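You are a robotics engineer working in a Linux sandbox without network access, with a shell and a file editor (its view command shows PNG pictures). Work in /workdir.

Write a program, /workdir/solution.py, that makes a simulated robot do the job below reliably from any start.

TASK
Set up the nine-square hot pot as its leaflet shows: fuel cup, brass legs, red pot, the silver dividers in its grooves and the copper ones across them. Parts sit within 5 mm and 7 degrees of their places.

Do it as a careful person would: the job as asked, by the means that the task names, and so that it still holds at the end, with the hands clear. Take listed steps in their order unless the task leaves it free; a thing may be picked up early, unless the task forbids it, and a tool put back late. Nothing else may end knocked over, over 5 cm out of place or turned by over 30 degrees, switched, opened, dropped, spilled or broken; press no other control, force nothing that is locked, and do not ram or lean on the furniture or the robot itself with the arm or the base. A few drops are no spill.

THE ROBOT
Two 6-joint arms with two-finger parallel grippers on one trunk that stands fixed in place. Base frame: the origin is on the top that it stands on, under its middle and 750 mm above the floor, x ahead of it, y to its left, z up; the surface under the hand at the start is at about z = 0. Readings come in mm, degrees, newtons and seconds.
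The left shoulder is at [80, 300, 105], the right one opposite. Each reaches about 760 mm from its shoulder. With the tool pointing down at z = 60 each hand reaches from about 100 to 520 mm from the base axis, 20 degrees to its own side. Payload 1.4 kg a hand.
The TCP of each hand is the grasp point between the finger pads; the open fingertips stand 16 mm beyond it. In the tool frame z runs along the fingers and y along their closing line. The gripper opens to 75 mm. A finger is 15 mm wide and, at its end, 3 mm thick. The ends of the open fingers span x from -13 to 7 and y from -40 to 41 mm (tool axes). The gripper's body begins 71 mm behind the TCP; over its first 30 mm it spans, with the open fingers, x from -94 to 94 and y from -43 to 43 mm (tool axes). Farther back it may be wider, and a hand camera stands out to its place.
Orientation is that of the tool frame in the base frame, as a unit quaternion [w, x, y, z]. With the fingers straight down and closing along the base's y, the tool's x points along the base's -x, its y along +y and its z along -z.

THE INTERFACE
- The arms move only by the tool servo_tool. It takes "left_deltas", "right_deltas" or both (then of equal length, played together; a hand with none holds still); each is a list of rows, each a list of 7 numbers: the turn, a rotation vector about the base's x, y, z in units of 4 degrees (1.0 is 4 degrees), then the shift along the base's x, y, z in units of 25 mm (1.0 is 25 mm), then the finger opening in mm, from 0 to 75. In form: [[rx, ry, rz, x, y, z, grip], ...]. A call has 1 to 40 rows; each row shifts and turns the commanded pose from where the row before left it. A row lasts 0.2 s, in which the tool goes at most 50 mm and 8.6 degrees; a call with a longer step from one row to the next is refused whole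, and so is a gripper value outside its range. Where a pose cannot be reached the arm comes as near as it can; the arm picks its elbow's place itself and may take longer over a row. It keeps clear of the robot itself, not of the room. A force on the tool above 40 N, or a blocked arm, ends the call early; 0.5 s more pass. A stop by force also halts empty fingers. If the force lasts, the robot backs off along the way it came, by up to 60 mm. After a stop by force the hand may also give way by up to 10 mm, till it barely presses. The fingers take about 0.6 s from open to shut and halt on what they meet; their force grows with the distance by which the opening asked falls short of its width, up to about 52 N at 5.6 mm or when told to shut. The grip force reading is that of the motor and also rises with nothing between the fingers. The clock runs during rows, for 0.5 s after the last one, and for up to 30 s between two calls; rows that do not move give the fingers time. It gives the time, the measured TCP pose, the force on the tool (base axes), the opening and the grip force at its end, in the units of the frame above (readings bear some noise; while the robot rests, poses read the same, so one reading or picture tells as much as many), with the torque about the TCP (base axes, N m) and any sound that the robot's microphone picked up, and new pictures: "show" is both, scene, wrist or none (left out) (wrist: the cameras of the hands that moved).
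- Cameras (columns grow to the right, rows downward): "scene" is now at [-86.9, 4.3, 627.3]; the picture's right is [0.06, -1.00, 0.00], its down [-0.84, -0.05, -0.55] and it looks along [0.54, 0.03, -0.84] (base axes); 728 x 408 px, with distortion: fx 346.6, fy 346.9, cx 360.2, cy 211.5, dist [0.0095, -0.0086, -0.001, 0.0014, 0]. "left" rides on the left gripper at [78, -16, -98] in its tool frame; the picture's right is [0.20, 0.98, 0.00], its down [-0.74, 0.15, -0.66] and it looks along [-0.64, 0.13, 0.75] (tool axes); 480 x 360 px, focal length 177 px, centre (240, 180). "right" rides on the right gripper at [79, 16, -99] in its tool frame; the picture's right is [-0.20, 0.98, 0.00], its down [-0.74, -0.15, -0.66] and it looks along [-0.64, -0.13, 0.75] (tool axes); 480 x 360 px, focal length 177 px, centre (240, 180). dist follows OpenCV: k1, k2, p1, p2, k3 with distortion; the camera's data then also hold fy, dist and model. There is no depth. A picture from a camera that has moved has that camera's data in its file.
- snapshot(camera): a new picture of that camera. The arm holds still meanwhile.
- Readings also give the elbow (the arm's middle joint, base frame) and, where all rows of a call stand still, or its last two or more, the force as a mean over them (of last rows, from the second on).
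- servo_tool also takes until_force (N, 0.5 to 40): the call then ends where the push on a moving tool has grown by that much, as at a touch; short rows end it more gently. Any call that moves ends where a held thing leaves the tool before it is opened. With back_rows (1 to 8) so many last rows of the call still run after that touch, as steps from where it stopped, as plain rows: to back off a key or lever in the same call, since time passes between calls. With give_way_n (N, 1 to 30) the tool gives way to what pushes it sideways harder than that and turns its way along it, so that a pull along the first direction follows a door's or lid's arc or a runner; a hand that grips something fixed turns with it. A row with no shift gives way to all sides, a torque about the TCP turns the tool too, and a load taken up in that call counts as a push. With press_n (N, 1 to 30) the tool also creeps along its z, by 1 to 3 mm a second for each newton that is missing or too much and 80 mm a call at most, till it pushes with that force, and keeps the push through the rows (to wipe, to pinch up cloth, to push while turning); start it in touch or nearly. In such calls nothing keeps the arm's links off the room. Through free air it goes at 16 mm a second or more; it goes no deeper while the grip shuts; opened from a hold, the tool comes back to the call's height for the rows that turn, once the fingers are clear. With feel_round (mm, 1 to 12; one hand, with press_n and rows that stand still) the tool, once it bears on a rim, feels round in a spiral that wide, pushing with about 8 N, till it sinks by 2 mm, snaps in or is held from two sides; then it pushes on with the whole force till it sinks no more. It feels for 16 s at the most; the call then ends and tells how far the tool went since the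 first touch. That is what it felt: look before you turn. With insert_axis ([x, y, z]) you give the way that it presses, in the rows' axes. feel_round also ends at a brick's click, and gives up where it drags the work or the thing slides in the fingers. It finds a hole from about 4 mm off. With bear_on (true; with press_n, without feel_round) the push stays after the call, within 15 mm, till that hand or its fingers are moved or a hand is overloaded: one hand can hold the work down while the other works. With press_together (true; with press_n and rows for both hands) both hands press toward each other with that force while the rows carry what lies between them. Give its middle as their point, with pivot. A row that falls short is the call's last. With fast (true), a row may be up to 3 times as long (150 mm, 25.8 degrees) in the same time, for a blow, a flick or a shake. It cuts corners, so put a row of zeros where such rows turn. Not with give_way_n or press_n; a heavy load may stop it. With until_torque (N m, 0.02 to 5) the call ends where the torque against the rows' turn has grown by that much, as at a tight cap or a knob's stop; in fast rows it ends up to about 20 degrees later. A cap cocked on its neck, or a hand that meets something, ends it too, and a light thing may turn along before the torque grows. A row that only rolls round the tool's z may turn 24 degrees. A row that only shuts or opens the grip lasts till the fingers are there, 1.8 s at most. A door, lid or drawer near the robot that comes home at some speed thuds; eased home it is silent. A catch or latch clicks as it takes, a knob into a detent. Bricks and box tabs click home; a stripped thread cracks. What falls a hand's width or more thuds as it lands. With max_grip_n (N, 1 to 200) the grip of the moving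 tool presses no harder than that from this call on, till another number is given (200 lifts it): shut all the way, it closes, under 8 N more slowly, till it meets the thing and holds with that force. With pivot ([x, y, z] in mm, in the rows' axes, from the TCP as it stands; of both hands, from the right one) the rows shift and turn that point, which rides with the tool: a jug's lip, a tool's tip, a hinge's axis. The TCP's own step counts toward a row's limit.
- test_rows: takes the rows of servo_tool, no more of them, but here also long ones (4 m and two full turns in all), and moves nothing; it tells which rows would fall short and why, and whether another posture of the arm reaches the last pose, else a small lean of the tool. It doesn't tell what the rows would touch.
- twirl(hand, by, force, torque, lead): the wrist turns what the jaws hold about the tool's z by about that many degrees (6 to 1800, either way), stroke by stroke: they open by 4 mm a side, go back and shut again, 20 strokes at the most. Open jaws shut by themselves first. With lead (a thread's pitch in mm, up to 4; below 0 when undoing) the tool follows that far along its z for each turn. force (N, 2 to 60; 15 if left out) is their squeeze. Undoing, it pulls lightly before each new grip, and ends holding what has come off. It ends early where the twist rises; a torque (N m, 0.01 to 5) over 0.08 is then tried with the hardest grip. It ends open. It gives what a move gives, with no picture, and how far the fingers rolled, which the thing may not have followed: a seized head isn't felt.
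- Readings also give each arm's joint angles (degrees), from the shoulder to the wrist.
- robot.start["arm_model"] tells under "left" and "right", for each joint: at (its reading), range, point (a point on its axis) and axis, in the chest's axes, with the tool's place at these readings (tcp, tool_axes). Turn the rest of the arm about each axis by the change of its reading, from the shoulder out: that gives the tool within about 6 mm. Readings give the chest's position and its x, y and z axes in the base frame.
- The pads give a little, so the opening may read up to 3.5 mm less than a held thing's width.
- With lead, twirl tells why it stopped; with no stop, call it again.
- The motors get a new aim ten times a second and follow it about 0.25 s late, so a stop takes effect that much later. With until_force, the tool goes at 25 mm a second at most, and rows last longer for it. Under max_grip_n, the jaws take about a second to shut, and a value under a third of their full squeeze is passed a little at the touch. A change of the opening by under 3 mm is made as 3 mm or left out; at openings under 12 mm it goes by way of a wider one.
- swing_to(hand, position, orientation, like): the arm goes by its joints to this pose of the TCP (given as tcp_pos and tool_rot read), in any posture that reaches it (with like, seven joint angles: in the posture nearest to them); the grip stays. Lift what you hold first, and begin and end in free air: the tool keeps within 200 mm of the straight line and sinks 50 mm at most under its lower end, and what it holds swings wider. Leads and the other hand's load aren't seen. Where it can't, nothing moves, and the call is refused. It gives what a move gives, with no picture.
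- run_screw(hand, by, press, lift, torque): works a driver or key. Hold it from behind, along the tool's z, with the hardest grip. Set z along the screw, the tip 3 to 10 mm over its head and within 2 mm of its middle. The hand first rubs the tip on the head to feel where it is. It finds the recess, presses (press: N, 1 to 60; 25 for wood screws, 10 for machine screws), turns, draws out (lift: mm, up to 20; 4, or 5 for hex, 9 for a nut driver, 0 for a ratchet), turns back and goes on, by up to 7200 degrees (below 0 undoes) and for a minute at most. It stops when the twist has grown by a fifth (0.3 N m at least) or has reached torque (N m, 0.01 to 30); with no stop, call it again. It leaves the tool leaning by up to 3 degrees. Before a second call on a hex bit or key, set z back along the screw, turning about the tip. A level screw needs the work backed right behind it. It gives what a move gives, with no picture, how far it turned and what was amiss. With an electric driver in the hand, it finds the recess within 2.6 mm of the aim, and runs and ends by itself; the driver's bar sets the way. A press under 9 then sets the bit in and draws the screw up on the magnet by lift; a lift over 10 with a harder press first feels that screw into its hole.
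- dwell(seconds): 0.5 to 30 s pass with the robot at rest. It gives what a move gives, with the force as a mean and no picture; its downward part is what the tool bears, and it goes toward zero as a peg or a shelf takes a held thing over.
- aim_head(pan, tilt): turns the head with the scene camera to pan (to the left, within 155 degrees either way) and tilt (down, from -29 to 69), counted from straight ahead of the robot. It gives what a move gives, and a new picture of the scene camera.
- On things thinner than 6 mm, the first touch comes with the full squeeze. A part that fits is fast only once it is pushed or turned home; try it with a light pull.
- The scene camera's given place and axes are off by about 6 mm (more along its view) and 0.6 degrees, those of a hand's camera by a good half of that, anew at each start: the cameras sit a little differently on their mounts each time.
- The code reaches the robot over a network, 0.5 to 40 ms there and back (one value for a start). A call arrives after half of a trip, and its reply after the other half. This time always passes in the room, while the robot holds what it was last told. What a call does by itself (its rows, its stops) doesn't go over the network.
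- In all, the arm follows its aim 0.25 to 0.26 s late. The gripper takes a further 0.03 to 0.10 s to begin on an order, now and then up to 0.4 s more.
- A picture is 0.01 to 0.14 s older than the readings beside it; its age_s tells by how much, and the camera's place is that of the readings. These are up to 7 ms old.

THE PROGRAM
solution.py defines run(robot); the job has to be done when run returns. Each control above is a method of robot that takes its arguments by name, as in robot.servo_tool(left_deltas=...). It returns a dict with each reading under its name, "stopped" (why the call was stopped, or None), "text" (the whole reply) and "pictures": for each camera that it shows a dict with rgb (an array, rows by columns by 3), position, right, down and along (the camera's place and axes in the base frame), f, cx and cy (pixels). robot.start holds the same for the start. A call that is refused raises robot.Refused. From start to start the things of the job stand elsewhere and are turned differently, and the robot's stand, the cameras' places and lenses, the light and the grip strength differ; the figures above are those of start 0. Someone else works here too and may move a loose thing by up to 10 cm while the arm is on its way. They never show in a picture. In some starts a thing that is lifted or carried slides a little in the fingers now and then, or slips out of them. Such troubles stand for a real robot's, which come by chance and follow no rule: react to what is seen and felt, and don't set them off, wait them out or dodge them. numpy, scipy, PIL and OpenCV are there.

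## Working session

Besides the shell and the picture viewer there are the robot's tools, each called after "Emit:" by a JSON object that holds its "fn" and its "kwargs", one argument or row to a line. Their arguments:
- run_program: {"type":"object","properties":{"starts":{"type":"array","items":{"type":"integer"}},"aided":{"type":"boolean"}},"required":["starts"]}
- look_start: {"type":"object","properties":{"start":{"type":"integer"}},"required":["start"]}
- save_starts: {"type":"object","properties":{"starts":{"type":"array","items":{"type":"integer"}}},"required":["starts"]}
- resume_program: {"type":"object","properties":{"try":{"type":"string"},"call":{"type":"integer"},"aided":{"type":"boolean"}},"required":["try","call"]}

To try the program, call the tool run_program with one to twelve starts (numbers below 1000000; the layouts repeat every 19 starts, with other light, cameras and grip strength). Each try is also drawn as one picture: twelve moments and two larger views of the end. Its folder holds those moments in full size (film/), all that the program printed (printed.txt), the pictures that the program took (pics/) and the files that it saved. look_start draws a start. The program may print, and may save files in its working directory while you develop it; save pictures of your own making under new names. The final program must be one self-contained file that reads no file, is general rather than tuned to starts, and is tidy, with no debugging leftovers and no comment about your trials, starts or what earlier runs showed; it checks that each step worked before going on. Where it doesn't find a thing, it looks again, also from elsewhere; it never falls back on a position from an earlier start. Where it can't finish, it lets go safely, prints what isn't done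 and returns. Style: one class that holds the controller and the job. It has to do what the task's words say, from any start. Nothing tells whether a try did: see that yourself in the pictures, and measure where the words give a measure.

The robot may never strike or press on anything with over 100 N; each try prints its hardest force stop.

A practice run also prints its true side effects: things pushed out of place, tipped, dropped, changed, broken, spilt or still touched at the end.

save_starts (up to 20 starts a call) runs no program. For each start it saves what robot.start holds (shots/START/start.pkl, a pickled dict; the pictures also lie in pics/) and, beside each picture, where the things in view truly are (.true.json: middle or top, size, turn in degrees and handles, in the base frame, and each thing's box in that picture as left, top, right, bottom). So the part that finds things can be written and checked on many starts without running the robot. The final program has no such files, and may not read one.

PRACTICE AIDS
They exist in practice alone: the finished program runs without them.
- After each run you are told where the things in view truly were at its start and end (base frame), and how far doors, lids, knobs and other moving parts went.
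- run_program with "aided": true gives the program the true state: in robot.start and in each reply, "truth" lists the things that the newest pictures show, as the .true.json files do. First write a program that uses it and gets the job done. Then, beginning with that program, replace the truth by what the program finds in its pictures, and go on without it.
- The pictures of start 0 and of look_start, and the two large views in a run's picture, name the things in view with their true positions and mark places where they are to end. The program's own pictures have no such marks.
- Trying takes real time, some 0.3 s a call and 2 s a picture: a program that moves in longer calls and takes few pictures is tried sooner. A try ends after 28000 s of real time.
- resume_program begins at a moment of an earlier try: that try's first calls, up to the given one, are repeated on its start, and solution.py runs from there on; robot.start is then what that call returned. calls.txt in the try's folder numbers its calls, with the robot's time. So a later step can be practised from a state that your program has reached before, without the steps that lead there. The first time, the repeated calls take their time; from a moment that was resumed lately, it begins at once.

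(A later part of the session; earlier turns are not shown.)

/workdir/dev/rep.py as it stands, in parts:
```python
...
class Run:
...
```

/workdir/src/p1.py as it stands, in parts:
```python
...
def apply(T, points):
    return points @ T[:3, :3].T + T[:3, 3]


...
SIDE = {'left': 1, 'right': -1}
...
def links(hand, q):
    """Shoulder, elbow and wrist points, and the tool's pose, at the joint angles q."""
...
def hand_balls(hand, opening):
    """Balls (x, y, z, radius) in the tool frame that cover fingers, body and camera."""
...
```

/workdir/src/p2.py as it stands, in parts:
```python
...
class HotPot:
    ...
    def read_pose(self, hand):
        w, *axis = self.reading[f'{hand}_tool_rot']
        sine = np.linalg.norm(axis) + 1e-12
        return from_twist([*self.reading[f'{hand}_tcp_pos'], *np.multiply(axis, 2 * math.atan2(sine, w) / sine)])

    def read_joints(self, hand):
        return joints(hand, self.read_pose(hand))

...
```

```bash
cd /workdir; sed -n 1,420p src/p3.py
```

```text
    def clearance(self, hand, path, opening, other_arm=(), load=None, skip=None):
        """The gap between an arm with its load (kind, pose in the hand) and all else, along a path."""
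        carried = hand_balls(hand, opening)
        if load:
            points = apply(load[1], SHAPES[load[0]].edges[::2].mean(1))
            carried = np.r_[carried, np.c_[points, np.zeros(len(points))]]
        balls = np.array([self.arm_balls(hand, q, carried) for q in path])
        centres, radii = balls[..., :3], balls[..., 3]
        x, y, z = centres.transpose(2, 0, 1)
        back, left, right = self.bounds
        gap = np.minimum.reduce([z, (back - x) * 0.9 + z * 0.43,
                                 np.maximum(z - CLUTTER, np.minimum(left - y, y - right))])
        others = np.array([*MAST, *other_arm])
        apart = cdist(centres.reshape(-1, 3), others[:, :3]) - others[:, 3] - 6
        gap = np.minimum(gap, apart.min(1).reshape(gap.shape))
        for name in self.things():
            if name not in (skip, self.held[hand]):
                model, points = SHAPES[kind_of(name)], apply(invert(self.where(name)), centres)
                near = np.linalg.norm(points - model.centre, axis=2) - radii < model.radius + 25
                depth = np.tensordot(points[near], model.planes[..., :3], (1, 2)) + model.planes[..., 3]
                gap[near] = np.minimum(gap[near], depth.max(2).min(1))
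        return (gap - radii).min(1)

    def load_of(self, hand):
        name = self.held[hand]
        return name and (kind_of(name), self.local(name))

    def nearest(self, hand, T):
        """Joint readings that put the tool at or near T, leaning it if the joint limits demand it."""
        for _ in range(20):
            q = self.motors(hand, T)
            q += max(0, LOW[2] + 2.5 - q[2]) * np.array([0, -0.49, 1, -0.51, 0, 0])
            allowed = np.clip(q, LOW + 2.5, HIGH - 2.5)
            if np.abs(q - allowed).max() < 0.1:
                break
            T = np.c_[self.tool_at(hand, allowed)[:, :3], T[:, 3]]
        return allowed

    def straight(self, hand, A, B):
        twist = difference(A, B)
        count = math.ceil(max(size(twist)[0] / 10, size(twist)[1] / 3, 1))
        return [self.nearest(hand, displaced(A, twist * t)) for t in np.linspace(0, 1, count + 1)]

    def swing(self, hand, a, b):
        """A path between joint readings that keeps to an even height and keeps the load upright."""
        A, B = self.tool_at(hand, a), self.tool_at(hand, b)
        up = self.local(self.held[hand])[:3, 2] if self.held[hand] else None
        count = math.ceil(max(size(difference(A, B))[0] / 14, np.abs(b - a).max() / 4, 1))
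        path = []
        for t in np.linspace(0, 1, count + 1):
            T, blend = self.tool_at(hand, a + t * (b - a)), A + t * (B - A)
            T[2, 3] = blend[2, 3]
            if up is not None:
                T = displaced(T, [0, 0, 0, *np.cross(T[:3, :3] @ up, blend[:3, :3] @ up)])
            path.append(self.nearest(hand, T))
        return path

    def route(self, hand, T, opening):
        """A path to T that passes well over all things: up, across and down."""
        start, best = self.tool_at(hand, joints(hand, self.goal[hand])), (-np.inf, None)
        for height, inward in itertools.product(range(0, 301, 30), (0, 70)):
            if 0 < height < min(start[2, 3], T[2, 3]):
                continue
            ups = []
            for end in (start, T):
                toward = np.r_[[60, 300 * SIDE[hand]] - end[:2, 3], 0]
                high = raised(end, max(0, height - end[2, 3]))
                ups.append(self.straight(hand, end, high))
                if inward:
                    ups[-1] += self.straight(hand, high, pose(*toward * inward / np.linalg.norm(toward)) @ high)
            path = ups[0] + self.swing(hand, ups[0][-1], ups[1][-1]) + ups[1][::-1]
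            gap = self.clearance(hand, path, opening, self.balls_now(OTHER[hand]), self.load_of(hand))
            places = np.array([forward(hand, q)[:3, 3] for q in path])
            near_ends = [gap[i] - 2 + 0.15 * np.linalg.norm(places - places[i], axis=1) for i in (0, -1)]
            slack = (gap - np.minimum(22, np.minimum(*near_ends))).min()
            if slack >= 0:
                return path
            if slack > best[0] and gap.min() > min(4, gap[0] - 1, gap[-1] - 1):
                best = slack, path
        if best[1] is None:
            raise RuntimeError(f'the {hand} arm has no clear way')
        return best[1]

    def strain(self, hand, T, rise):
        """The cost, as to the joint limits, of bringing the tool to T and straight up from there."""
        spare = room(self.motors(hand, T))
        if spare > 3:
            spare = min(spare, room(self.motors(hand, raised(T, rise))))
        return tightness(spare, 3, 14)

    def crowding(self, hand, T, opening, other_arm=(), skip=None):
        """The cost, as to the things around, of bringing the open hand to T along its fingers."""
        path = [self.nearest(hand, backed(T, distance)) for distance in (0, 15, 40, STAND_OFF)]
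        if path[-1][2] < LOW[2] + 8:
            return np.inf
        return tightness(self.clearance(hand, path, opening, other_arm, skip=skip).min(), 2, 10)

    def open_seats(self, kind):
        taken = [seat for name, seat in self.seated.items() if kind_of(name) == kind]
        return [seat for seat in range(len(KINDS[kind].seats)) if seat not in taken]

    def plan_seating(self, hand, kind, seat, grasp):
        """The best way for a hand to fill a seat with a part in that grasp, or None."""
        if grasp.seating == np.inf:
            return None
        spec, options = KINDS[kind], []
        for turn in spec.turns:
            place = spec.seats[seat] @ pose(yaw=turn)
            T = self.where(spec.base) @ place @ grasp.pose
            options.append(Record(hand=hand, name=self.held[hand], spec=spec, seat=seat, place=place, tool=T,
                                  cost=grasp.seating + self.turn_costs.get((kind, turn), 0)
                                  + self.strain(hand, T, spec.hover)))
        return cheapest(options, lambda plan: self.crowding(hand, plan.tool, grasp.opening,
                                                            skip=self.held[OTHER[hand]]))

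    def weigh_turns(self):
        """The copper dividers leave the least choice of grasps, so the pot is turned to suit them."""
        hand = 'left' if self.where('rack')[1, 3] > self.where('plate')[1, 3] else 'right'
        pot, copper = KINDS['pot'], KINDS['copper']
        central = [grasp for grasp in copper.grasps if abs(grasp.pose[0, 3]) < 5 and grasp.seating < 2]
        for turn in pot.turns:
            base = self.where('plate') @ pot.seats[0] @ pose(yaw=turn)
            self.turn_costs['pot', turn] = sum(
                min(20, *(grasp.seating + self.strain(hand, base @ seat @ grasp.pose, copper.hover)
                          for grasp in central)) for seat in copper.seats)

    def seating_costs(self, kind, seat):
        """For each hand, what it costs to fill a seat from each grasp."""
        return {hand: np.array([plan.cost if plan else np.inf for plan in (
            self.plan_seating(hand, kind, seat, grasp) for grasp in KINDS[kind].grasps)]) for hand in SIDE}

    def with_hand_over(self, kind, costs):
        """The same costs, if the part may change hands once more on its way."""
        grasps, result = KINDS[kind].grasps, dict(costs)
        for hand in SIDE:
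            onward = costs[OTHER[hand]] + [grasp.cost for grasp in grasps]
            useful = np.flatnonzero(onward < np.inf)
            useful = self.random.permutation(useful)[:160]
            if len(useful):
                gaps = gaps_between(hand, grasps, [grasps[i] for i in useful])
                passed = HAND_OVER_COST + (tightness(gaps, 5, 22) + onward[useful]).min(1)
                result[hand] = np.minimum(costs[hand], passed)
        return result

    def present_grasp(self, hand):
        return Record(**{**vars(self.grasp[hand]), 'pose': invert(self.local(self.held[hand]))})

    def plan_pick(self, kind, costs):
        """The best hand, part and grasp for picking up a part of that kind, or None."""
        spec = KINDS[kind]
        options = [Record(hand=hand, name=name, grasp=grasp, tool=self.where(name) @ grasp.pose,
                          cost=grasp.cost + cost)
                   for name in self.things() if kind_of(name) == kind and name not in self.seated
                   for hand in SIDE for grasp, cost in zip(spec.grasps, costs[hand]) if cost < np.inf]

        def effort(plan):
            cost = self.strain(plan.hand, plan.tool, spec.sunk + 25) if plan.tool[2, 2] < -0.2 else np.inf
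            return cost if cost == np.inf else cost + self.crowding(plan.hand, plan.tool, plan.grasp.opening)

        return cheapest(options, effort)

    def plan_hand_over(self, giver, costs):
        """The best grasp and meeting place for the other hand to take the held part, or None."""
        taker, name = OTHER[giver], self.held[giver]
        grasps = KINDS[kind_of(name)].grasps
        gaps = gaps_between(giver, [self.present_grasp(giver)], grasps)[0]
        options = [Record(hand=taker, name=name, grasp=grasp, cost=grasp.cost + cost)
                   for grasp, cost in zip(grasps, costs[taker] + tightness(gaps, 2, 22))]

        def effort(plan):
            plan.meeting = self.plan_meeting(name, {giver: self.present_grasp(giver), taker: plan.grasp})
            return plan.meeting.cost if plan.meeting else np.inf

        return cheapest(sorted(options, key=lambda plan: plan.cost)[:12], effort)

    def plan_meeting(self, name, grasps):
        """A pose for a part at which both hands reach it in their grasps, or None."""
        left, right = grasps['left'].pose, grasps['right'].pose
        across = backed(left, 100)[:3, 3] - backed(right, 100)[:3, 3]
        ahead = np.cross(across, -left[:3, 2] - right[:3, 2]) + 1e-6
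        axes = [axis / np.linalg.norm(axis) for axis in (ahead, across, np.cross(ahead, across))]
        back = invert(from_axes((left + right)[:3, 3] / 2, axes))
        options = []
        for values in self.random.uniform((180, -170, 110, -35, -100, -30), (420, 170, 300, 35, 40, 30), (500, 6)):
            place = pose(*values) @ back
            if kind_of(name) == 'pot':
                place = pose(*place[:3, 3], yaw=math.degrees(math.atan2(place[1, 0], place[0, 0])))
            spare = min(room(joints(hand, backed(place @ grasps[hand].pose, distance)))
                        for hand in SIDE for distance in (0, STAND_OFF))
            options.append(Record(place=place, cost=tightness(spare, 7, 22) + (1 - place[2, 2]) / 2))

        def effort(meeting):
            q = {hand: self.motors(hand, meeting.place @ grasps[hand].pose) for hand in SIDE}
            arms = [self.arm_balls(hand, q[hand], hand_balls(hand, grasps[hand].opening)) for hand in SIDE]
            around = min(self.clearance(hand, [q[hand]], 50, load=(kind_of(name), invert(grasps[hand].pose)),
                                        skip=name)[0] for hand in SIDE)
            upper, whole = [arm[FINGER_BALLS + 12:] for arm in arms], arms[::-1]
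            apart = min((cdist(a[:, :3], b[:, :3]) - a[:, 3:] - b[:, 3]).min() for a, b in zip(upper, whole))
            return tightness(around, 15, 35) + tightness(apart, 8, 25)

        return cheapest(options, effort)

    def plan_taking(self, kind, seat):
        """The next grasp on the way to filling a seat: a pick, or a hand-over if a part is held."""
        costs, giver = self.seating_costs(kind, seat), self.holder()
        enough = min(map(np.min, costs.values())) + HAND_OVER_COST + 2
        for _ in range(4):
            plan = self.plan_hand_over(giver, costs) if giver else self.plan_pick(kind, costs)
            if plan and (giver or plan.cost < enough):
                return plan
            costs, enough = self.with_hand_over(kind, costs), np.inf
        raise RuntimeError(f'no hand can bring the {kind} to its place')

    def holder(self):
        return next((hand for hand in SIDE if self.held[hand]), None)

    def hardest_seat(self, kind):
        """The open seat to fill first, since the other parts would only make it harder."""
        seats = self.open_seats(kind)
        if len(seats) == 1:
            return seats[0]
        return max(seats, key=lambda seat: min(map(np.min, self.seating_costs(kind, seat).values())))

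    # ---- moving

    def play(self, hand, poses, rest=2, **options):
        """Sends the tool through poses, given as they are read, and lets it come to rest."""
        twists = [difference(a, b) for a, b in zip([self.goal[hand]] + poses, poses)] + [np.zeros(6)] * rest
        rows = [[*np.r_[np.degrees(t[3:]) / 4, t[:3] / 25].tolist(), float(self.opening[hand])] for t in twists]
        before = self.read_pose(hand)
        for first in range(0, len(rows), 40):
            self.reading = self.robot.servo_tool(**{f'{hand}_deltas': rows[first:first + 40]}, **options)
            stop = self.reading['stopped'] or 'out of reach' in self.reading['text'] and 'out of reach'
            if stop:
                break
        self.forget_play(hand, *size(difference(before, self.read_pose(hand))))
        self.goal[hand] = poses[-1] if poses else self.goal[hand]
        self.command[hand] = functools.reduce(displaced, twists, self.command[hand])
        short, askew = size(difference(self.read_pose(hand), self.goal[hand]))
        if stop or short > 25 or askew > 8:
            self.goal[hand] = self.command[hand] = self.read_pose(hand)
            raise RuntimeError(f'the {hand} arm stopped short: {stop or "held back"}')
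        if self.held[hand] and not self.holding(hand):
            raise RuntimeError(f'the {self.held[hand]} has slipped out')

    def holding(self, hand):
        return self.read_width(hand) > 0.5 * self.grasp[hand].width

    def forget_play(self, hand, distance, angle):
        """The further an arm has moved, the less is known of the play in its joints."""
        kept, slot = math.exp(-distance / 120 - angle / 40) * 0.9, self.frames[hand].slot
        self.state[slot] *= kept
        self.covariance[slot] *= kept
        self.covariance[:, slot] *= kept
        self.loosen(hand, ARM_PLAY * math.sqrt(1 - kept ** 2))
        self.loosen(f'{hand} joints', np.full(6, math.radians(0.04) * math.sqrt(distance / 300)))

    def follow(self, hand, path, pace):
        """Runs along joint readings, easing in and out, at the most pace mm in a row."""
        poses = [self.goal[hand]] + [forward(hand, q) for q in path]
        path = np.array([joints(hand, poses[0])] + path)
        steps = [size(difference(a, b)) for a, b in zip(poses, poses[1:])]
        effort = np.cumsum([0] + [max(mm / pace, angle / min(8, pace / 4), 1e-6) for mm, angle in steps])
        t = np.linspace(0, 1, math.ceil(1.5 * effort[-1]) + 1)[1:]
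        timed = np.transpose([np.interp(effort[-1] * t * t * (3 - 2 * t), effort, q) for q in path.T])
        self.play(hand, [forward(hand, q) for q in timed])

    def move(self, hand, T, pace=15):
        self.follow(hand, self.straight(hand, self.tool_at(hand, joints(hand, self.goal[hand])), T), pace)

    def travel(self, hand, T):
        path = self.route(hand, T, self.read_width(hand) if self.held[hand] else self.opening[hand])
        self.follow(hand, path, 28 if self.held[hand] else 44)

    def trim(self, hand, tolerance=0.6):
        """Makes up for the distance by which the soft arm has come to rest off its goal."""
        goal = self.goal[hand]
        for _ in range(3):
            error = difference(self.read_pose(hand), goal)
            if np.linalg.norm(error[:3] * [1, 1, 0.5]) < tolerance and size(error)[1] < 0.7 * tolerance:
                return
            self.goal[hand] = displaced(goal, -0.8 * error)
            self.play(hand, [goal])

    def unload(self, hand):
        """Lets the seat take a part's weight, so that the arm doesn't spring when the fingers open."""
        T = self.where(hand)
        self.attach(f'{hand} sag', f'{hand} joints', pose(), np.zeros(6))
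        self.goal[hand] = self.command[hand]
        self.move(hand, T, 4)

    def grip(self, hand, opening, **options):
        self.opening[hand] = opening
        self.play(hand, [], rest=5, **options)

    def park(self, hand):
        if np.abs(self.read_joints(hand) - PARKED).max() > 8:
            self.travel(hand, self.tool_at(hand, PARKED))

    # ---- finding things

    def gaze(self, hand, point, roll=0, lean=0):
        """Points a hand's camera at a place from a safe height, and takes a picture."""
        azimuth = math.degrees(math.atan2(point[1] - 300 * SIDE[hand], point[0] - 60))
        self.park(OTHER[hand])
        for distance, share in itertools.product((150, 200, 250), (1, 0.7, 0.4, 0)):
            T = pose(*point, yaw=azimuth, pitch=-28, roll=lean * share) @ pose(z=distance, yaw=roll * share) @ DOWN
            if self.clearance(hand, [self.nearest(hand, T)], 75)[0] > 30:
                break
        self.travel(hand, T)
        return self.snapshot(hand)

    def views_of_table(self):
        """Pictures from more and more places: the head's first, then the hands'."""
        for hand in SIDE:
            self.park(hand)
        yield self.snapshot('scene')
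        for pan in (20, -20, 0):
            yield self.aim_head(pan, HEAD_TILT)
        for hand, x, y in itertools.product(SIDE, (250, 420), (50, 280)):
            if not self.held[hand]:
                yield self.gaze(hand, (x, y * SIDE[hand], 70))

    def find(self, names):
        for view in self.views_of_table():
            names = [name for name in names if not self.search(view, name)]
            if not names:
                return
        raise RuntimeError(f'the {names[0]} is nowhere to be seen')

    def check_mount(self, hand):
        """Finds how a hand's camera sits on its mount from where it sees the fingers."""
        good = 0
        for opening in (75, 36, 55, 20, 66, 45):
            self.grip(hand, opening)
            before = self.memory()
            result = self.fit(self.snapshot(hand), hand, 4, gripper_shape(hand, self.read_width(hand)).edges)
            if result.share < 0.75 or result.surprise > 4:
                self.recall(before)
            good += result.share >= 0.75 and result.surprise <= 4
            if good == 2:
                return

    def survey(self):
        """Finds the things, and learns each arm's errors by looking at them from several sides."""
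        self.bounds = 560, 1000, -1000
        for hand in SIDE:
            self.move(hand, raised(self.where(hand), 55), 25)
        for hand in SIDE:
            self.park(hand)
            self.check_mount(hand)
        self.aim_head(0, HEAD_TILT)
        self.stock_rack()
        self.find(list(LOOKS))
        self.fence()
        for hand, own in (('right', 'rack'), ('left', 'pot')):
            for name, roll, lean in (('plate', 0, 0), ('plate', 70, 12), ('plate', -70, -12), (own, 0, 0)):
                view = self.gaze(hand, self.where(name)[:3, 3] + [0, 0, 25 if name == 'plate' else 55], roll, lean)
                if self.see(view, name):
                    for other in LOOKS:
                        if other != name:
                            self.see(view, other)

    def fence(self):
        """Beyond the job's things the table isn't known to be free: behind, to the left and right."""
        points = np.concatenate([apply(self.where(name), SHAPES[name].edges[:, 0]) for name in LOOKS])
        self.bounds = points[:, 0].max() + 12, points[:, 1].max() + 45, points[:, 1].min() - 45

    def locate(self, view, name):
        """Measures a thing anew, as far as it is in sight; tells if it is about where it was."""
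        return not self.in_sight(view, name) or self.see(view, name) or self.see(view, name, name, NUDGED)

    def lose(self, name):
        """Notes that a thing is no longer where it was."""
        self.lost[name] = self.where(name)[:3, 3]
        self.seated.pop(name, None)
        self.attach(name, None, NOWHERE, STANDING)

    def review(self):
        """With the arms out of the way, checks where the things are, and finds those that have moved."""
        for hand in SIDE:
            self.park(hand)
        view = self.snapshot('scene')
        moved = [name for name in LOOKS if self.frames[name].parent is None and not self.locate(view, name)]
        if moved:
            self.find(moved)
            self.fence()
        for name in list(self.lost):
            self.hunt(name)
        self.backdrop = view

    # ---- the steps of the job

    def see_held(self, view, hand):
        """Measures how the part lies in the hand, where it may have slid."""
        name, grasp = self.held[hand], self.present_grasp(hand)
        if self.in_sight(view, name) and not any(
                self.see(view, name, name, grasp.slide * [scale, 0, scale, 0, scale, 0], grasp.pose, reach=reach)
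                for scale, reach in ((1, 14), (3, 30))):
            raise RuntimeError(f'the {name} is not seen in the hand')

    def take(self, plan):
        """Takes a part, from where it stands or lies or from the other hand."""
        hand, name, grasp, spec = plan.hand, plan.name, plan.grasp, KINDS[kind_of(plan.name)]
        giver, stand = self.holder(), 'rack' if self.frames[name].parent == 'rack' else name
        self.park(hand if giver else OTHER[hand])
        if giver:
            self.travel(giver, plan.meeting.place @ invert(self.local(name)))
            self.see_held(self.snapshot(giver), giver)
        self.opening[hand] = grasp.opening
        self.travel(hand, backed(self.where(name) @ grasp.pose, STAND_OFF))
        for distance in (40, 0):
            view = self.snapshot(hand)
            if not self.locate(view, stand) or not self.locate(view, name):
                raise RuntimeError(f'the {name} is not where it was')
            self.move(hand, backed(self.where(name) @ grasp.pose, distance))
            self.trim(hand, 0.8)
        if grasp.press:
            self.move(hand, backed(self.where(name) @ grasp.pose, -grasp.press), 3)
        self.grip(hand, 0, max_grip_n=spec.squeeze)
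```

```bash
cd /workdir; sed -n '421,900p' src/p3.py
```

```text
        if abs(self.read_width(hand) - grasp.width) > 2 + grasp.width / 20:
            self.grip(hand, grasp.opening)
            self.move(hand, backed(self.where(hand), STAND_OFF))
            raise RuntimeError(f'the {name} is not between the fingers')
        self.held[hand], self.grasp[hand] = name, grasp
        G = backed(grasp.pose, 1 - grasp.press if grasp.press else 0)
        self.attach(name, hand, invert(G), np.zeros(6))
        self.loosen(name, grasp.slide, G)
        self.loosen(f'{hand} sag', LOAD_SAG * spec.heavy)
        if giver:
            self.release(giver)
            self.park(giver)
        else:
            self.move(hand, raised(self.where(hand), spec.sunk + 20), 8)
            self.trim(hand, 3)
        if stand != name:
            self.loosen(stand, spread(1, 1, 0, 0, 0, 0.4))
        self.see_held(self.snapshot(hand), hand)

    def release(self, hand):
        self.held[hand] = None
        self.grip(hand, self.grasp[hand].opening)
        self.move(hand, backed(self.where(hand), STAND_OFF))

    def tool_for(self, plan, height):
        """The tool's pose at which the held part stands at a height over its seat."""
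        return raised(self.where(plan.spec.base) @ plan.place, height) @ invert(self.local(plan.name))

    def line_up(self, plan):
        hand, spec = plan.hand, plan.spec
        for count in range(4):
            view = self.snapshot(hand)
            self.see_held(view, hand)
            if not self.locate(view, spec.base):
                raise RuntimeError(f'the {spec.base} is not where it was')
            off, askew = size(difference(self.where(hand), self.tool_for(plan, spec.hover)) * [1, 1, .3, 1, 1, 1])
            if count and off < 1.2 and askew < 0.8:
                return
            self.move(hand, self.tool_for(plan, spec.hover))
            self.trim(hand)

    def lower(self, plan):
        """Lowers the held part into its seat, a little at a time; tells if it got all the way."""
        hand, spec = plan.hand, plan.spec
        self.move(hand, self.tool_for(plan, spec.entry + 4), 6)
        self.trim(hand)
        free = self.read_push(hand)
        for height in np.linspace(spec.entry - 4, -4, math.ceil(spec.entry / 8) + 1):
            self.move(hand, self.tool_for(plan, height), 3)
            left = self.where(hand)[2, 3] - self.tool_for(plan, 0)[2, 3]
            if left - height > 2.5 and self.read_push(hand) - free > 6:
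                return left < 3
        return True

    def place(self, plan):
        hand, name, spec = plan.hand, plan.name, plan.spec
        self.travel(hand, self.tool_for(plan, spec.hover + 12))
        for _ in range(4):
            self.line_up(plan)
            if self.lower(plan):
                break
            self.move(hand, self.tool_for(plan, spec.hover), 8)
        else:
            raise RuntimeError(f'the {name} does not go in')
        if spec.heavy:
            self.unload(hand)
        else:
            self.move(hand, self.tool_for(plan, 0), 3)
        self.seated[name] = plan.seat
        self.attach(name, spec.base, plan.place, spec.play)
        self.release(hand)
        view = self.snapshot(hand)
        self.locate(view, spec.base)
        self.see(view, name)

    def recover(self):
        """After trouble: waits till all is at rest, and notes what has been lost from the hands."""
        self.reading = self.robot.dwell(seconds=3)
        for hand in SIDE:
            if self.held[hand] and not self.holding(hand):
                self.lose(self.held[hand])
                self.held[hand] = None
                self.attach(f'{hand} sag', f'{hand} joints', pose(), np.zeros(6))
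                self.goal[hand] = self.command[hand]

    def fill(self, kind):
        """Brings one part of a kind to its seat."""
        seat = self.hardest_seat(kind)
        while seat in self.open_seats(kind):
            hand = self.holder()
            plan = hand and self.plan_seating(hand, kind, seat, self.present_grasp(hand))
            if plan:
                self.place(plan)
            else:
                self.take(self.plan_taking(kind, seat))

    def run(self):
        self.survey()
        self.weigh_turns()
        troubles = 0
        while True:
            try:
                self.review()
                kinds = [kind for kind in KINDS if self.open_seats(kind)]
                if not kinds:
                    break
                self.fill(kinds[0])
            except RuntimeError:
                troubles += 1
                if troubles > 4 or self.lost:
                    raise
                self.recover()

    def hunt(self, name):
        x, y, _ = self.lost[name]
        for hand in SIDE:
            for dx, roll in ((0, 0), (-90, 40), (70, -40)):
                self.gaze(hand, (x + dx, y, 40), roll)
        raise RuntimeError('lost')


def run(robot):
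    HotPot(robot).run()
```

```bash
cd /workdir; cat dev/devlog.py dev/rep.py dev/show.py dev/mk.py dev/ed.py dev/odd.py dev/sim.py dev/fake.py; df -h /workdir | tail -1; nproc
```

```text
# ---- development logging
import pickle, traceback, time, builtins
TRACE = []


def EXTRA(J):
    pass



def trace(*a):
    TRACE.append(' '.join(map(str, a)))
    if '!!' in TRACE[-1] or 'STOPPED' in TRACE[-1] or 'Traceback' in TRACE[-1]:
        builtins.print(TRACE[-1])


class Proxy:
    def __init__(s, robot):
        s.r, s.n, s.start, s.Refused, s.calls, s.last = robot, 0, robot.start, robot.Refused, [], None

    def __getattr__(s, name):
        def call(**k):
            s.n += 1
            d = getattr(s.r, name)(**k)
            e = {a: b for a, b in d.items() if a != 'pictures'}
            e['pictures'] = {c: {a: b for a, b in p.items() if a != 'rgb'} for c, p in (d.get('pictures') or {}).items()}
            s.calls.append((s.n, name, k, e))
            s.last = e
            if d.get('stopped'):
                trace(f'   #{s.n} STOPPED {d["stopped"]}')
            return d
        return call


class Dev(HotPot):
    def __init__(s, robot):
        s.log = []
        super().__init__(robot)

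    def snapshot(s, camera):
        v = super().snapshot(camera)
        s.log.append(dict(kind='snap', pic=v.n, camera=camera, before=s.dump(), truth=v.truth))
        return v

    def dump(s):
        return dict(memory=tuple(s.memory()), reading={a: b for a, b in s.reading.items() if a != 'pictures'}, held=dict(s.held),
                    opening=dict(s.opening), seated=dict(s.seated), lost=dict(s.lost), grasp=dict(s.grasp), command=dict(s.command), turn_costs=dict(s.turn_costs), goal=dict(s.goal), bounds=s.bounds, n=s.robot.n)

    def make_view(s, camera, picture):
        v = super().make_view(camera, picture)
        v.n = s.robot.n
        v.truth = (s.robot.last or {}).get('truth')
        return v

    def fit(s, view, name, *a, **k):
        before = s.dump()
        A = s.where(name)
        r = super().fit(view, name, *a, **k)
        s.log.append(dict(kind='fit', pic=view.n, camera=view.camera, name=name, a=a, k=k, before=before, after=s.dump(), r=vars(r), truth=view.truth))
        d = difference(A, s.where(name))
        trace(f'     #{view.n} {view.camera[0]} {name:9s} ' + ' '.join(f'{a} {b:.2f}' for a, b in vars(r).items() if np.ndim(b) == 0)
              + f' moved {np.round(d[:3], 1)} {np.round(np.degrees(d[3:]), 1)}')
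        return r


def traced(name):
    def method(s, *a, **k):
        def short(x):
            if isinstance(x, Record):
                return f'<{getattr(x, "name", "")} {getattr(x, "hand", "")}>'
            if isinstance(x, np.ndarray):
                return str(np.round(x[:3, 3])) if x.shape == (4, 4) else ''
            return str(x)[:40]
        trace(f'#{s.robot.n} t={s.reading["t"]:.0f} {name}', *map(short, a))
        s.log.append(dict(kind=name, before=s.dump(), a=[x for x in a if not hasattr(x, 'rgb') and not callable(x)]))
        try:
            return getattr(HotPot, name)(s, *a, **k)
        except RuntimeError as e:
            trace(f'#{s.robot.n} !! {name}: {e}')
            raise
    return method


for _name in TRACED:
    if hasattr(HotPot, _name):
        setattr(Dev, _name, traced(_name))


def run(robot):
    np.set_printoptions(precision=1, suppress=True, linewidth=170)
    P = Proxy(robot)
    J = Dev(P)
    try:
        J.run()
        EXTRA(J)
    except Exception:
        trace(traceback.format_exc())
    finally:
        for e in J.log:
            if 'a' in e and e['kind'] != 'fit':
                e['a'] = [{k: v for k, v in vars(x).items() if k != 'spec'} if isinstance(x, Record) else x for x in e['a']]
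        pickle.dump(dict(log=J.log, calls=P.calls, end=J.dump()), open('log.pkl', 'wb'))
        open('trace.txt', 'w').write('\n'.join(TRACE))
        print('cpu', time.process_time(), 'calls', P.n, 't', J.reading['t'])
# offline access to a run's log
import sys,pickle,os,json
os.environ['OMP_NUM_THREADS']='1';os.environ['OPENBLAS_NUM_THREADS']='1'
exec(compile(''.join(open(f'/workdir/src/p{i}.py').read() for i in (1,2,3)),'sol','exec'))
exec(open('/workdir/dev/show.py').read())
np.set_printoptions(precision=1,suppress=True,linewidth=170)
class Run:
    def __init__(s,d):
        s.d=d if '/' in d else '/workdir/runs/'+d;L=pickle.load(open(s.d+'/log.pkl','rb'));s.log,s.end=L['log'],L['end'];s.calls={c[0]:c for c in L['calls']}
        import glob;F=sorted(glob.glob(s.d+'/pics/*.png'),key=lambda f:int(f.split('/')[-1].split('_')[0]));N=[n for n,c in s.calls.items() if c[3]['pictures']];s.file=dict(zip(N[::-1],F[::-1]))
        s.J=HotPot(Record(start=s.log[0]['before']['reading'],Refused=KeyError));s.fits=[e for e in s.log if e['kind']=='fit']
    def at(s,D):
        J=s.J;J.recall(D['memory']);J.reading=D['reading']
        for k in D:
            if k not in('memory','reading','n'): setattr(J,k,dict(D[k]) if isinstance(D[k],dict) else D[k])
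        return J
    def view(s,n,cam=None):
        P=s.calls[n][3]['pictures'];cam=cam or list(P)[0]
        return s.J.make_view(cam,dict(P[cam],rgb=cv2.imread(s.file[n])[...,::-1].copy()))
    def last(s,n): return [e for e in s.fits if e['pic']==n]
    def show(s,ns,out='/workdir/dev/a.png',scale=2,cols=2,crop=None,names=None):
        ims=[]
        for n in ns:
            E=s.last(n);J=s.at(E[-1]['after']);v=s.view(n)
            ims.append(overlay(J,v,names or list({e['name'] for e in E}),scale,crop))
        tile(ims,out,cols)
if __name__=='__main__':
    Run(sys.argv[1]).show([int(a) for a in sys.argv[2:]])
# drawing helpers for the solution's views; exec after the solution
def overlay(J,v,names,scale=3,crop=None,gamma=.7,pad=25):
    im=(255*(v.rgb/255.)**gamma).astype('uint8');im=cv2.resize(im,None,fx=scale,fy=scale,interpolation=cv2.INTER_CUBIC);ov=im.copy();allU=[]
    for name in names:
        E=J.visible(v,name,J.things())[0] if isinstance(name,str) else name[1]
        if not isinstance(name,str): name=name[0]
        if not len(E): continue
        T=invert(J.where(v.camera+' camera'))@J.where(name);U=project(v,apply(T,E));allU.append(U.reshape(-1,2))
        o,c,w,_=scan(v,T,E,4);m,t=nearest_edges(o,c,v.floor,.7);ok=(t>0)&(abs(m)<.8)
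        for (a,b),k in zip(U,ok):
            a,b=a*.8+b*.2,a*.2+b*.8
            cv2.line(ov,tuple(int(x) for x in ((a+.5)*scale-.5)*8),tuple(int(x) for x in ((b+.5)*scale-.5)*8),(0,255,0) if k else (255,0,255),1,cv2.LINE_AA,3)
    im=cv2.addWeighted(im,.25,ov,.75,0)
    if crop=='auto':
        if not allU: return im
        U=np.concatenate(allU);crop=[*np.maximum(U.min(0)-pad,0).astype(int),*(U.max(0)+pad).astype(int)]
    if crop: im=im[crop[1]*scale:crop[3]*scale,crop[0]*scale:crop[2]*scale]
    return im
def tile(ims,out,cols):
    w=max(m.shape[1] for m in ims);h=max(m.shape[0] for m in ims)
    W=np.zeros((h*((len(ims)+cols-1)//cols),w*cols,3),'uint8')
    for i,m in enumerate(ims): W[(i//cols)*h:(i//cols)*h+m.shape[0],(i%cols)*w:(i%cols)*w+m.shape[1]]=m
    cv2.imwrite(out,W[...,::-1])
import sys
t=''.join(open(f'/workdir/src/p{i}.py').read() for i in (1,2,3))
if 'dev' in sys.argv:
    t+="\nTRACED='survey find take place line_up lower recover review hunt lose release set_down'.split()\n"+open('/workdir/dev/devlog.py').read()
    for a in sys.argv[2:]: t+='\n'+open(a).read()
open('/workdir/solution.py','w').write(t)
compile(t,'solution.py','exec');print(len(t.splitlines()),'lines')
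class F:
    def __init__(s,p): s.p='/workdir/src/'+p;s.t=open(s.p).read()
    def rep(s,x,y,n=1):
        assert s.t.count(x)==n,(s.t.count(x),x);s.t=s.t.replace(x,y);return s
    def cut(s,a,b,y):
        i=s.t.index(a);j=s.t.index(b,i+1) if b else len(s.t);s.t=s.t[:i]+y+s.t[j:];return s
    def __enter__(s): return s
    def __exit__(s,e,*a):
        if e is None: open(s.p,'w').write(s.t)
import sys,re,glob
# prints the fits that were poor or surprising
for d in sys.argv[1:]:
    print('==',d);ctx=''
    for l in open(d+'/trace.txt'):
        l=l.rstrip()
        if l.startswith('#'): ctx=l
        m=re.search(r'share ([\d.]+) amount ([\d.]+) surprise ([\d.]+)',l)
        if m:
            s,a,u=map(float,m.groups())
            if a>0 and (s<.62 or u>3.5): print(ctx[:34].ljust(34),re.sub(' +',' ',l)[:110])
        elif '!!' in l: print(l[:150])
# kinematic dry run of the planner with perfect vision
import sys,pickle,time,os
os.environ['OMP_NUM_THREADS']='1';os.environ['OPENBLAS_NUM_THREADS']='1'
exec(compile(''.join(open(f'/workdir/src/p{i}.py').read() for i in (1,2,3)),'sol','exec'))
sys.path.insert(0,'/workdir/dev')
import lay
from scipy.spatial.transform import Rotation as Rot
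np.set_printoptions(precision=1,suppress=True,linewidth=170)
class Fake:
    Refused=KeyError
    def __init__(s,n):
        s.start=pickle.load(open(f'/workdir/shots/{n}/start.pkl','rb'));s.calls=0;s.rows=0;s.J=None;s.w={h:75 for h in SIDE};s.minroom=99;s.width={}
    def servo_tool(s,left_deltas=None,right_deltas=None,**k):
        d=dict(s.start);s.calls+=1
        for h,rows in(('left',left_deltas),('right',right_deltas)):
            for r in rows or []:
                assert np.linalg.norm(r[:3])*4<8.6 and np.linalg.norm(r[3:6])<2,r
                s.T[h]=displaced(s.T[h],np.r_[25*np.array(r[3:6]),np.radians(4*np.array(r[:3]))]);s.rows+=1;s.w[h]=r[6];s.minroom=min(s.minroom,room(joints(h,s.T[h])))
            d[h+'_tcp_pos']=s.T[h][:3,3];q=Rot.from_matrix(s.T[h][:3,:3]).as_quat();d[h+'_tool_rot']=q[[3,0,1,2]];d[h+'_gripper_width']=s.w[h] or s.width[h]
        return d
    def dwell(s,**k): return s.servo_tool()
def desc(G):
    p=G@pose(-4);return f'({p[0,3]:.0f},{p[2,3]:.0f},t{-np.degrees(np.arctan2(G[2,0],-G[2,2])):.0f})'
class Dry(HotPot):
    def snapshot(s,c): s.pics+=1
    def aim_head(s,*a): pass
    def see(s,*a,**k): return True
    def in_sight(s,*a): return True
    def locate(s,*a,**k): return True
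    def review(s,*a,**k):
        for h in SIDE: s.park(h)
    def check_mount(s,h): pass
    def search(s,v,name): s.attach(name,None,s.Y[name],STANDING);return True
    def route(s,h,T,o):
        try: p=super().route(h,T,o)
        except RuntimeError:
            print(' [NOWAY',h,s.held,s.where(h)[:3,3],s.read_joints(h),T[:3,3],s.motors(h,T),']',end='');s.fail=(h,T,o);raise
        B=s.balls_now(OTHER[h]);g=s.clearance(h,p,o,B,s.load_of(h));s.gaps.append(g.min())
        if g.min()<4:
            i=g.argmin();why=[n for n in s.things() if s.clearance(h,p[i:i+1],o,B,s.load_of(h),skip=n)[0]>g[i]+.01]
            print(f' [gap {g.min():.0f} at {i}/{len(g)} {h} {s.held[h]} {why} {forward(h,p[i])[:3,3]} {p[i]}]',end='')
        return p
    def take(s,p):
        s.robot.width[p.hand]=p.grasp.width
        print(f' {">" if s.holder() else p.name[:3]+":"}{p.hand[0]}{p.cost:.0f}{desc(p.grasp.pose) if VERB or p.name[:3] in ("sil","cop") else ""}',end='',flush=True);super().take(p)
VERB=0
def go(n,Y=None):
    R=Fake(n);J=Dry(R);R.T={h:J.read_pose(h) for h in SIDE};J.Y=Y or lay.layout(n);J.pics=0;J.gaps=[];t=time.time();print(n,end='')
    try: J.run()
    except RuntimeError as e: print(' FAIL',e,end='')
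    print(f' | calls {R.calls} rows {R.rows} pics {J.pics} gap {min(J.gaps):.1f} room {R.minroom:.1f} {time.time()-t:.0f}s');return J
if __name__=='__main__':
    for n in map(int,sys.argv[1:]): go(n)
import sys,pickle,json,importlib.util,numpy as np
sys.path.insert(0,'/workdir/dev')
import base as b
class R:
    def __init__(s,n):
        s.start=pickle.load(open(f'/workdir/shots/{n}/start.pkl','rb'))
        s.start['truth']=json.load(open(f'/workdir/shots/{n}/pics/000_scene.true.json'))['things']
        s.T={h:b.pose(s.start[h+'_tcp_pos'],b.Rq(s.start[h+'_tool_rot'])) for h in b.SIDE};s.n=0
    def servo_tool(s,left_deltas=None,right_deltas=None,**k):
        d=dict(s.start)
        for h,rows in(('left',left_deltas),('right',right_deltas)):
            for r in rows or []:
                s.T[h]=b.pose(s.T[h][:3,3]+25*np.array(r[3:6]),b.rot(np.radians(4*np.array(r[:3])))@s.T[h][:3,:3])
            d[h+'_tcp_pos']=s.T[h][:3,3];q=b.Rot.from_matrix(s.T[h][:3,:3]).as_quat();d[h+'_tool_rot']=q[[3,0,1,2]]
        return d
    def snapshot(s,camera): s.n+=1; return s.start
sp=importlib.util.spec_from_file_location('sol','/workdir/solution.py');m=importlib.util.module_from_spec(sp);sp.loader.exec_module(m)
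import os;os.chdir('/tmp')
r=R(int(sys.argv[1]));m.run(r);print(r.n,'pictures')
/dev/vda        252G  3.6G   78G   5% /
2
```

```bash
cd /workdir; ls runs/010_start3; cat runs/010_start3/trace.txt | tail -60 | cut -c1-260; grep -n "out of reach" runs/010_start3/calls.txt | head -5 | cut -c1-600
```

```text
calls.txt
film
film.png
log.pkl
pics
printed.txt
solution.py
trace.txt
#190 t=345 review
     #192 s plate     share 0.86 amount 109.96 surprise 0.35 moved [ 0. -0. -0.] [-0.  0.  0.]
     #192 s pot       share 0.88 amount 126.67 surprise 0.33 moved [-0.  -0.1  0. ] [-0. -0.  0.]
     #192 s rack      share 0.73 amount 316.35 surprise 0.26 moved [-0.1  0.   0. ] [-0. -0.  0.]
#192 t=348 take <pot left>
     #194 l pot       share 0.97 amount 146.18 surprise 0.63 moved [ 0. -0.  0.] [0. 0. 0.]
     #194 l pot       share 0.97 amount 146.24 surprise 0.42 moved [-0. -0.  0.] [0. 0. 0.]
#195 !! take: the left arm stopped short: out of reach
#195 t=353 recover
#196 t=356 review
     #198 s plate     share 0.87 amount 109.96 surprise 0.32 moved [ 0. -0. -0.] [-0.  0. -0.]
     #198 s pot       share 0.89 amount 126.69 surprise 0.28 moved [-0. -0.  0.] [-0. -0.  0.]
     #198 s rack      share 0.73 amount 316.36 surprise 0.24 moved [-0.1  0.   0. ] [-0. -0.  0.]
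#198 t=359 take <pot left>
     #200 l pot       share 0.94 amount 146.96 surprise 0.81 moved [ 0. -0.  0.] [0. 0. 0.]
     #200 l pot       share 0.96 amount 147.01 surprise 0.56 moved [-0. -0.  0.] [0. 0. 0.]
#201 !! take: the left arm stopped short: out of reach
#201 t=364 recover
#202 t=368 review
     #204 s plate     share 0.86 amount 109.96 surprise 0.40 moved [ 0.1 -0.  -0. ] [ 0.  0. -0.]
     #204 s pot       share 0.90 amount 126.70 surprise 0.29 moved [-0. -0.  0.] [-0. -0. -0.]
     #204 s rack      share 0.74 amount 316.35 surprise 0.23 moved [-0.  0.  0.] [-0. -0.  0.]
#204 t=370 take <pot left>
     #206 l pot       share 0.97 amount 147.26 surprise 0.43 moved [-0. -0.  0.] [0. 0. 0.]
     #206 l pot       share 0.97 amount 147.29 surprise 0.23 moved [-0. -0.  0.] [0. 0. 0.]
#207 !! take: the left arm stopped short: out of reach
#207 t=375 recover
#208 t=379 review
     #210 s plate     share 0.85 amount 109.96 surprise 0.27 moved [ 0. -0. -0.] [-0.  0.  0.]
     #210 s pot       share 0.88 amount 126.70 surprise 0.21 moved [-0. -0.  0.] [-0. -0.  0.]
     #210 s rack      share 0.75 amount 316.34 surprise 0.29 moved [-0.  0.  0.] [-0. -0.  0.]
#210 t=382 take <pot left>
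     #212 l pot       share 0.98 amount 146.14 surprise 0.92 moved [ 0. -0.  0.] [0. 0. 0.]
     #212 l pot       share 0.97 amount 146.15 surprise 0.33 moved [-0. -0.  0.] [0. 0. 0.]
#213 !! take: the left arm stopped short: out of reach
Traceback (most recent call last):
  File "solution.py", line 1502, in run
    J.run()
    ~~~~~^^
  File "solution.py", line 1388, in run
    self.fill(kinds[0])
    ~~~~~~~~~^^^^^^^^^^
  File "solution.py", line 1376, in fill
    self.take(self.plan_taking(kind, seat))
    ~~~~~~~~~^^^^^^^^^^^^^^^^^^^^^^^^^^^^^^
  File "solution.py", line 1485, in method
    return getattr(HotPot, name)(s, *a, **k)
           ~~~~~~~~~~~~~~~~~~~~~^^^^^^^^^^^^
  File "solution.py", line 1277, in take
    self.move(hand, backed(self.where(name) @ grasp.pose, distance))
    ~~~~~~~~~^^^^^^^^^^^^^^^^^^^^^^^^^^^^^^^^^^^^^^^^^^^^^^^^^^^^^^^
  File "solution.py", line 1130, in move
    self.follow(hand, self.straight(hand, self.tool_at(hand, joints(hand, self.goal[hand])), T), pace)
    ~~~~~~~~~~~^^^^^^^^^^^^^^^^^^^^^^^^^^^^^^^^^^^^^^^^^^^^^^^^^^^^^^^^^^^^^^^^^^^^^^^^^^^^^^^^^^^^^^^
  File "solution.py", line 1127, in follow
    self.play(hand, [forward(hand, q) for q in timed])
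    ~~~~~~~~~^^^^^^^^^^^^^^^^^^^^^^^^^^^^^^^^^^^^^^^^^
  File "solution.py", line 1103, in play
    raise RuntimeError(f'the {hand} arm stopped short: {stop or "held back"}')
RuntimeError: the left arm stopped short: out of reach
```

```bash
cd /workdir; cat > dev/q.py <<'E'
exec(open('/workdir/dev/rep.py').read().split("if __name__")[0])
R=Run('010_start3')
for n,c in R.calls.items():
    t=c[3].get('text','')
    if 'out of reach' in t: print(n,t[:900]);print(c[3]['left_joint angles'],c[3]['left_tcp_pos'])
    if n>196: break
E
python dev/q.py; grep -n "^#" runs/010_start3/trace.txt | sed -n 28,60p
```

```text
189 t: 341.6
left_tcp_pos: [218.0, 321.7, 98.6]
left_tool_rot: [0.138, -0.013, 0.99, 0.004]
left_ft_force: [1.1, 0.6, 2.3]
left_moment: [-0.02, 0.37, 0.01]
left_gripper_width: 27.9
left_finger_force: 0.1
left_joint angles: [-7.5, -30.9, 0.0, 132.3, 62.9, 88.7, -5.9]
left_elbow: [-54.1, 285.2, 332.1]
left hand out of reach, approached as far as the arm can: row 1 (row 1: the arm would meet the robot's body; short by 5.0 mm and 0.0 degrees)
right_tcp_pos: [263.9, -470.2, 177.4]
right_tool_rot: [0.087, 0.342, 0.935, -0.029]
right_ft_force: [-0.2, -0.4, -0.5]
right_moment: [-0.07, 0.02, -0.02]
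right_gripper_width: 25.7
right_finger_force: 0.2
right_joint angles: [-40.0, -0.4, 0.0, 92.1, 77.8, 89.7, 0.2]
right_elbow: [74.0, -312.0, 369.0]
left joints allow a turn about the tool's z of: [120.0, -140.0]
chest position: [-0.1, 0.1, 105.1]
chest axes: [[1.0, 0.0, 0.0], [0.0, 1.0, 0.0], [0.0, 0.0, 1.0
[-7.5, -30.9, 0.0, 132.3, 62.9, 88.7, -5.9] [218.0, 321.7, 98.6]
195 t: 353.0
left_tcp_pos: [219.0, 321.6, 98.2]
left_tool_rot: [0.14, -0.017, 0.99, 0.003]
left_ft_force: [3.3, 1.0, 7.1]
left_moment: [-0.12, 1.11, 0.01]
left_gripper_width: 27.9
left_finger_force: 0.1
left_joint angles: [-7.7, -30.9, 0.0, 132.5, 62.5, 88.5, -5.5]
left_elbow: [-55.1, 284.0, 332.0]
left hand out of reach, approached as far as the arm can: row 1 (row 1: the arm would meet the robot's body; short by 6.0 mm and 0.0 degrees)
right_tcp_pos: [264.2, -469.4, 177.3]
right_tool_rot: [0.087, 0.341, 0.936, -0.029]
right_ft_force: [1.2, -0.7, 0.3]
right_moment: [-0.01, 0.0, 0.06]
right_gripper_width: 25.7
right_finger_force: 0.0
right_joint angles: [-39.9, -0.4, 0.0, 92.1, 77.8, 89.8, 0.3]
right_elbow: [74.0, -312.0, 369.0]
left joints allow a turn about the tool's z of: [130.0, -140.0]
chest position: [-0.1, 0.1, 105.1]
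chest axes: [[1.0, 0.0, 0.0], [0.0, 1.0, 0.0], [0.0, 0.0, 1.0]]
he
[-7.7, -30.9, 0.0, 132.5, 62.5, 88.5, -5.5] [219.0, 321.6, 98.2]
129:#146 t=275 review
133:#148 t=282 take <leg 4 right>
139:#158 t=297 place <leg 4 right>
140:#159 t=303 line_up <leg 4 right>
149:#174 t=317 lower <leg 4 right>
150:#181 t=327 release right
153:#184 t=331 review
157:#186 t=336 take <pot left>
160:#189 !! take: the left arm stopped short: out of reach
161:#189 t=342 recover
162:#190 t=345 review
166:#192 t=348 take <pot left>
169:#195 !! take: the left arm stopped short: out of reach
170:#195 t=353 recover
171:#196 t=356 review
175:#198 t=359 take <pot left>
178:#201 !! take: the left arm stopped short: out of reach
179:#201 t=364 recover
180:#202 t=368 review
184:#204 t=370 take <pot left>
187:#207 !! take: the left arm stopped short: out of reach
188:#207 t=375 recover
189:#208 t=379 review
193:#210 t=382 take <pot left>
196:#213 !! take: the left arm stopped short: out of reach
```

```bash
cd /workdir; cat > dev/q.py <<'E'
exec(open('/workdir/dev/rep.py').read().split("if __name__")[0])
R=Run('010_start3')
J=R.J
J.reading=R.calls[189][3]
T=J.read_pose('left');q=J.read_joints('left');print(q,T)
B=hand_balls('left',28);P=apply(T,B[:,:3])
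d=np.linalg.norm(P[:,:2]-[60,300],axis=1)-B[:,3]
for i in np.argsort(d)[:6]: print(i,B[i],P[i],d[i])
print(links('left',q)[:3])
# least distance ever reached in all runs
import glob
for d in sorted(glob.glob('/workdir/runs/010*')):
    L=pickle.load(open(d+'/log.pkl','rb'));m=(999,)
    for c in L['calls']:
        if 'left_tcp_pos' not in c[3]: continue
        J.reading=c[3]
        for h in SIDE:
            T=J.read_pose(h);B=hand_balls(h,28);P=apply(T,B[:,:3]);dd=np.linalg.norm(P[:,:2]-[60,300*SIDE[h]],axis=1)-B[:,3]
            i=dd.argmin();m=min(m,(dd[i].round(),int(P[i,2]),i,J.read_joints(h).round().tolist()))
    print(d[-10:],m)
E
python dev/q.py
```

```text
[ -7.7 -31.  132.4  62.8  88.6  -6. ] [[ -1.   -0.    0.3 218. ]
 [ -0.    1.    0.  321.7]
 [ -0.3   0.   -1.   98.6]
 [  0.    0.    0.    1. ]]
39 [  87.  -14. -108.   27.] [105.2 304.3 178.6] 18.40852772795862
38 [  52.  -14. -112.   18.] [137.8 305.1 192. ] 59.933046110451784
37 [  22.  -14. -108.   18.] [167.7 305.9 196.4] 89.86604105723158
41 [ -44.    0. -166.   42.] [214.9 320.9 270.3] 114.33678886993104
34 [-12. -26. -92.  25.] [205.1 294.9 190.3] 120.17960284269469
35 [-12.   0. -92.  25.] [204.4 320.9 190.4] 120.90314110412552
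(array([ 79.8, 302.7, 105. ]), array([-54.9, 284.5, 331.3]), array([194.9, 318.2, 341.8]))
10_start10 (np.float64(-2.0), 245, np.int64(39), [-7.0, -38.0, 117.0, 76.0, 87.0, -3.0])
10_start11 (np.float64(44.0), 241, np.int64(39), [-3.0, -31.0, 114.0, 68.0, 89.0, -2.0])
10_start12 (np.float64(-4.0), 244, np.int64(39), [-2.0, -41.0, 117.0, 76.0, 86.0, 0.0])
10_start15 (np.float64(54.0), 242, np.int64(39), [7.0, -28.0, 113.0, 69.0, 89.0, 2.0])
10_start16 (np.float64(31.0), 242, np.int64(39), [-4.0, -32.0, 115.0, 71.0, 88.0, 1.0])
10_start17 (np.float64(30.0), 244, np.int64(39), [15.0, -34.0, 115.0, 72.0, 91.0, 4.0])
10_start18 (np.float64(61.0), 242, np.int64(39), [-4.0, -25.0, 112.0, 68.0, 90.0, -3.0])
010_start3 (np.float64(18.0), 178, np.int64(39), [-8.0, -31.0, 132.0, 63.0, 89.0, -6.0])
010_start4 (np.float64(-17.0), 241, np.int64(39), [8.0, -45.0, 118.0, 77.0, 87.0, -3.0])
010_start5 (np.float64(36.0), 240, np.int64(39), [-1.0, -34.0, 115.0, 67.0, 90.0, -3.0])
010_start6 (np.float64(7.0), 244, np.int64(39), [26.0, -38.0, 116.0, 74.0, 92.0, 2.0])
010_start8 (np.float64(31.0), 245, np.int64(39), [18.0, -32.0, 114.0, 72.0, 89.0, 1.0])
```

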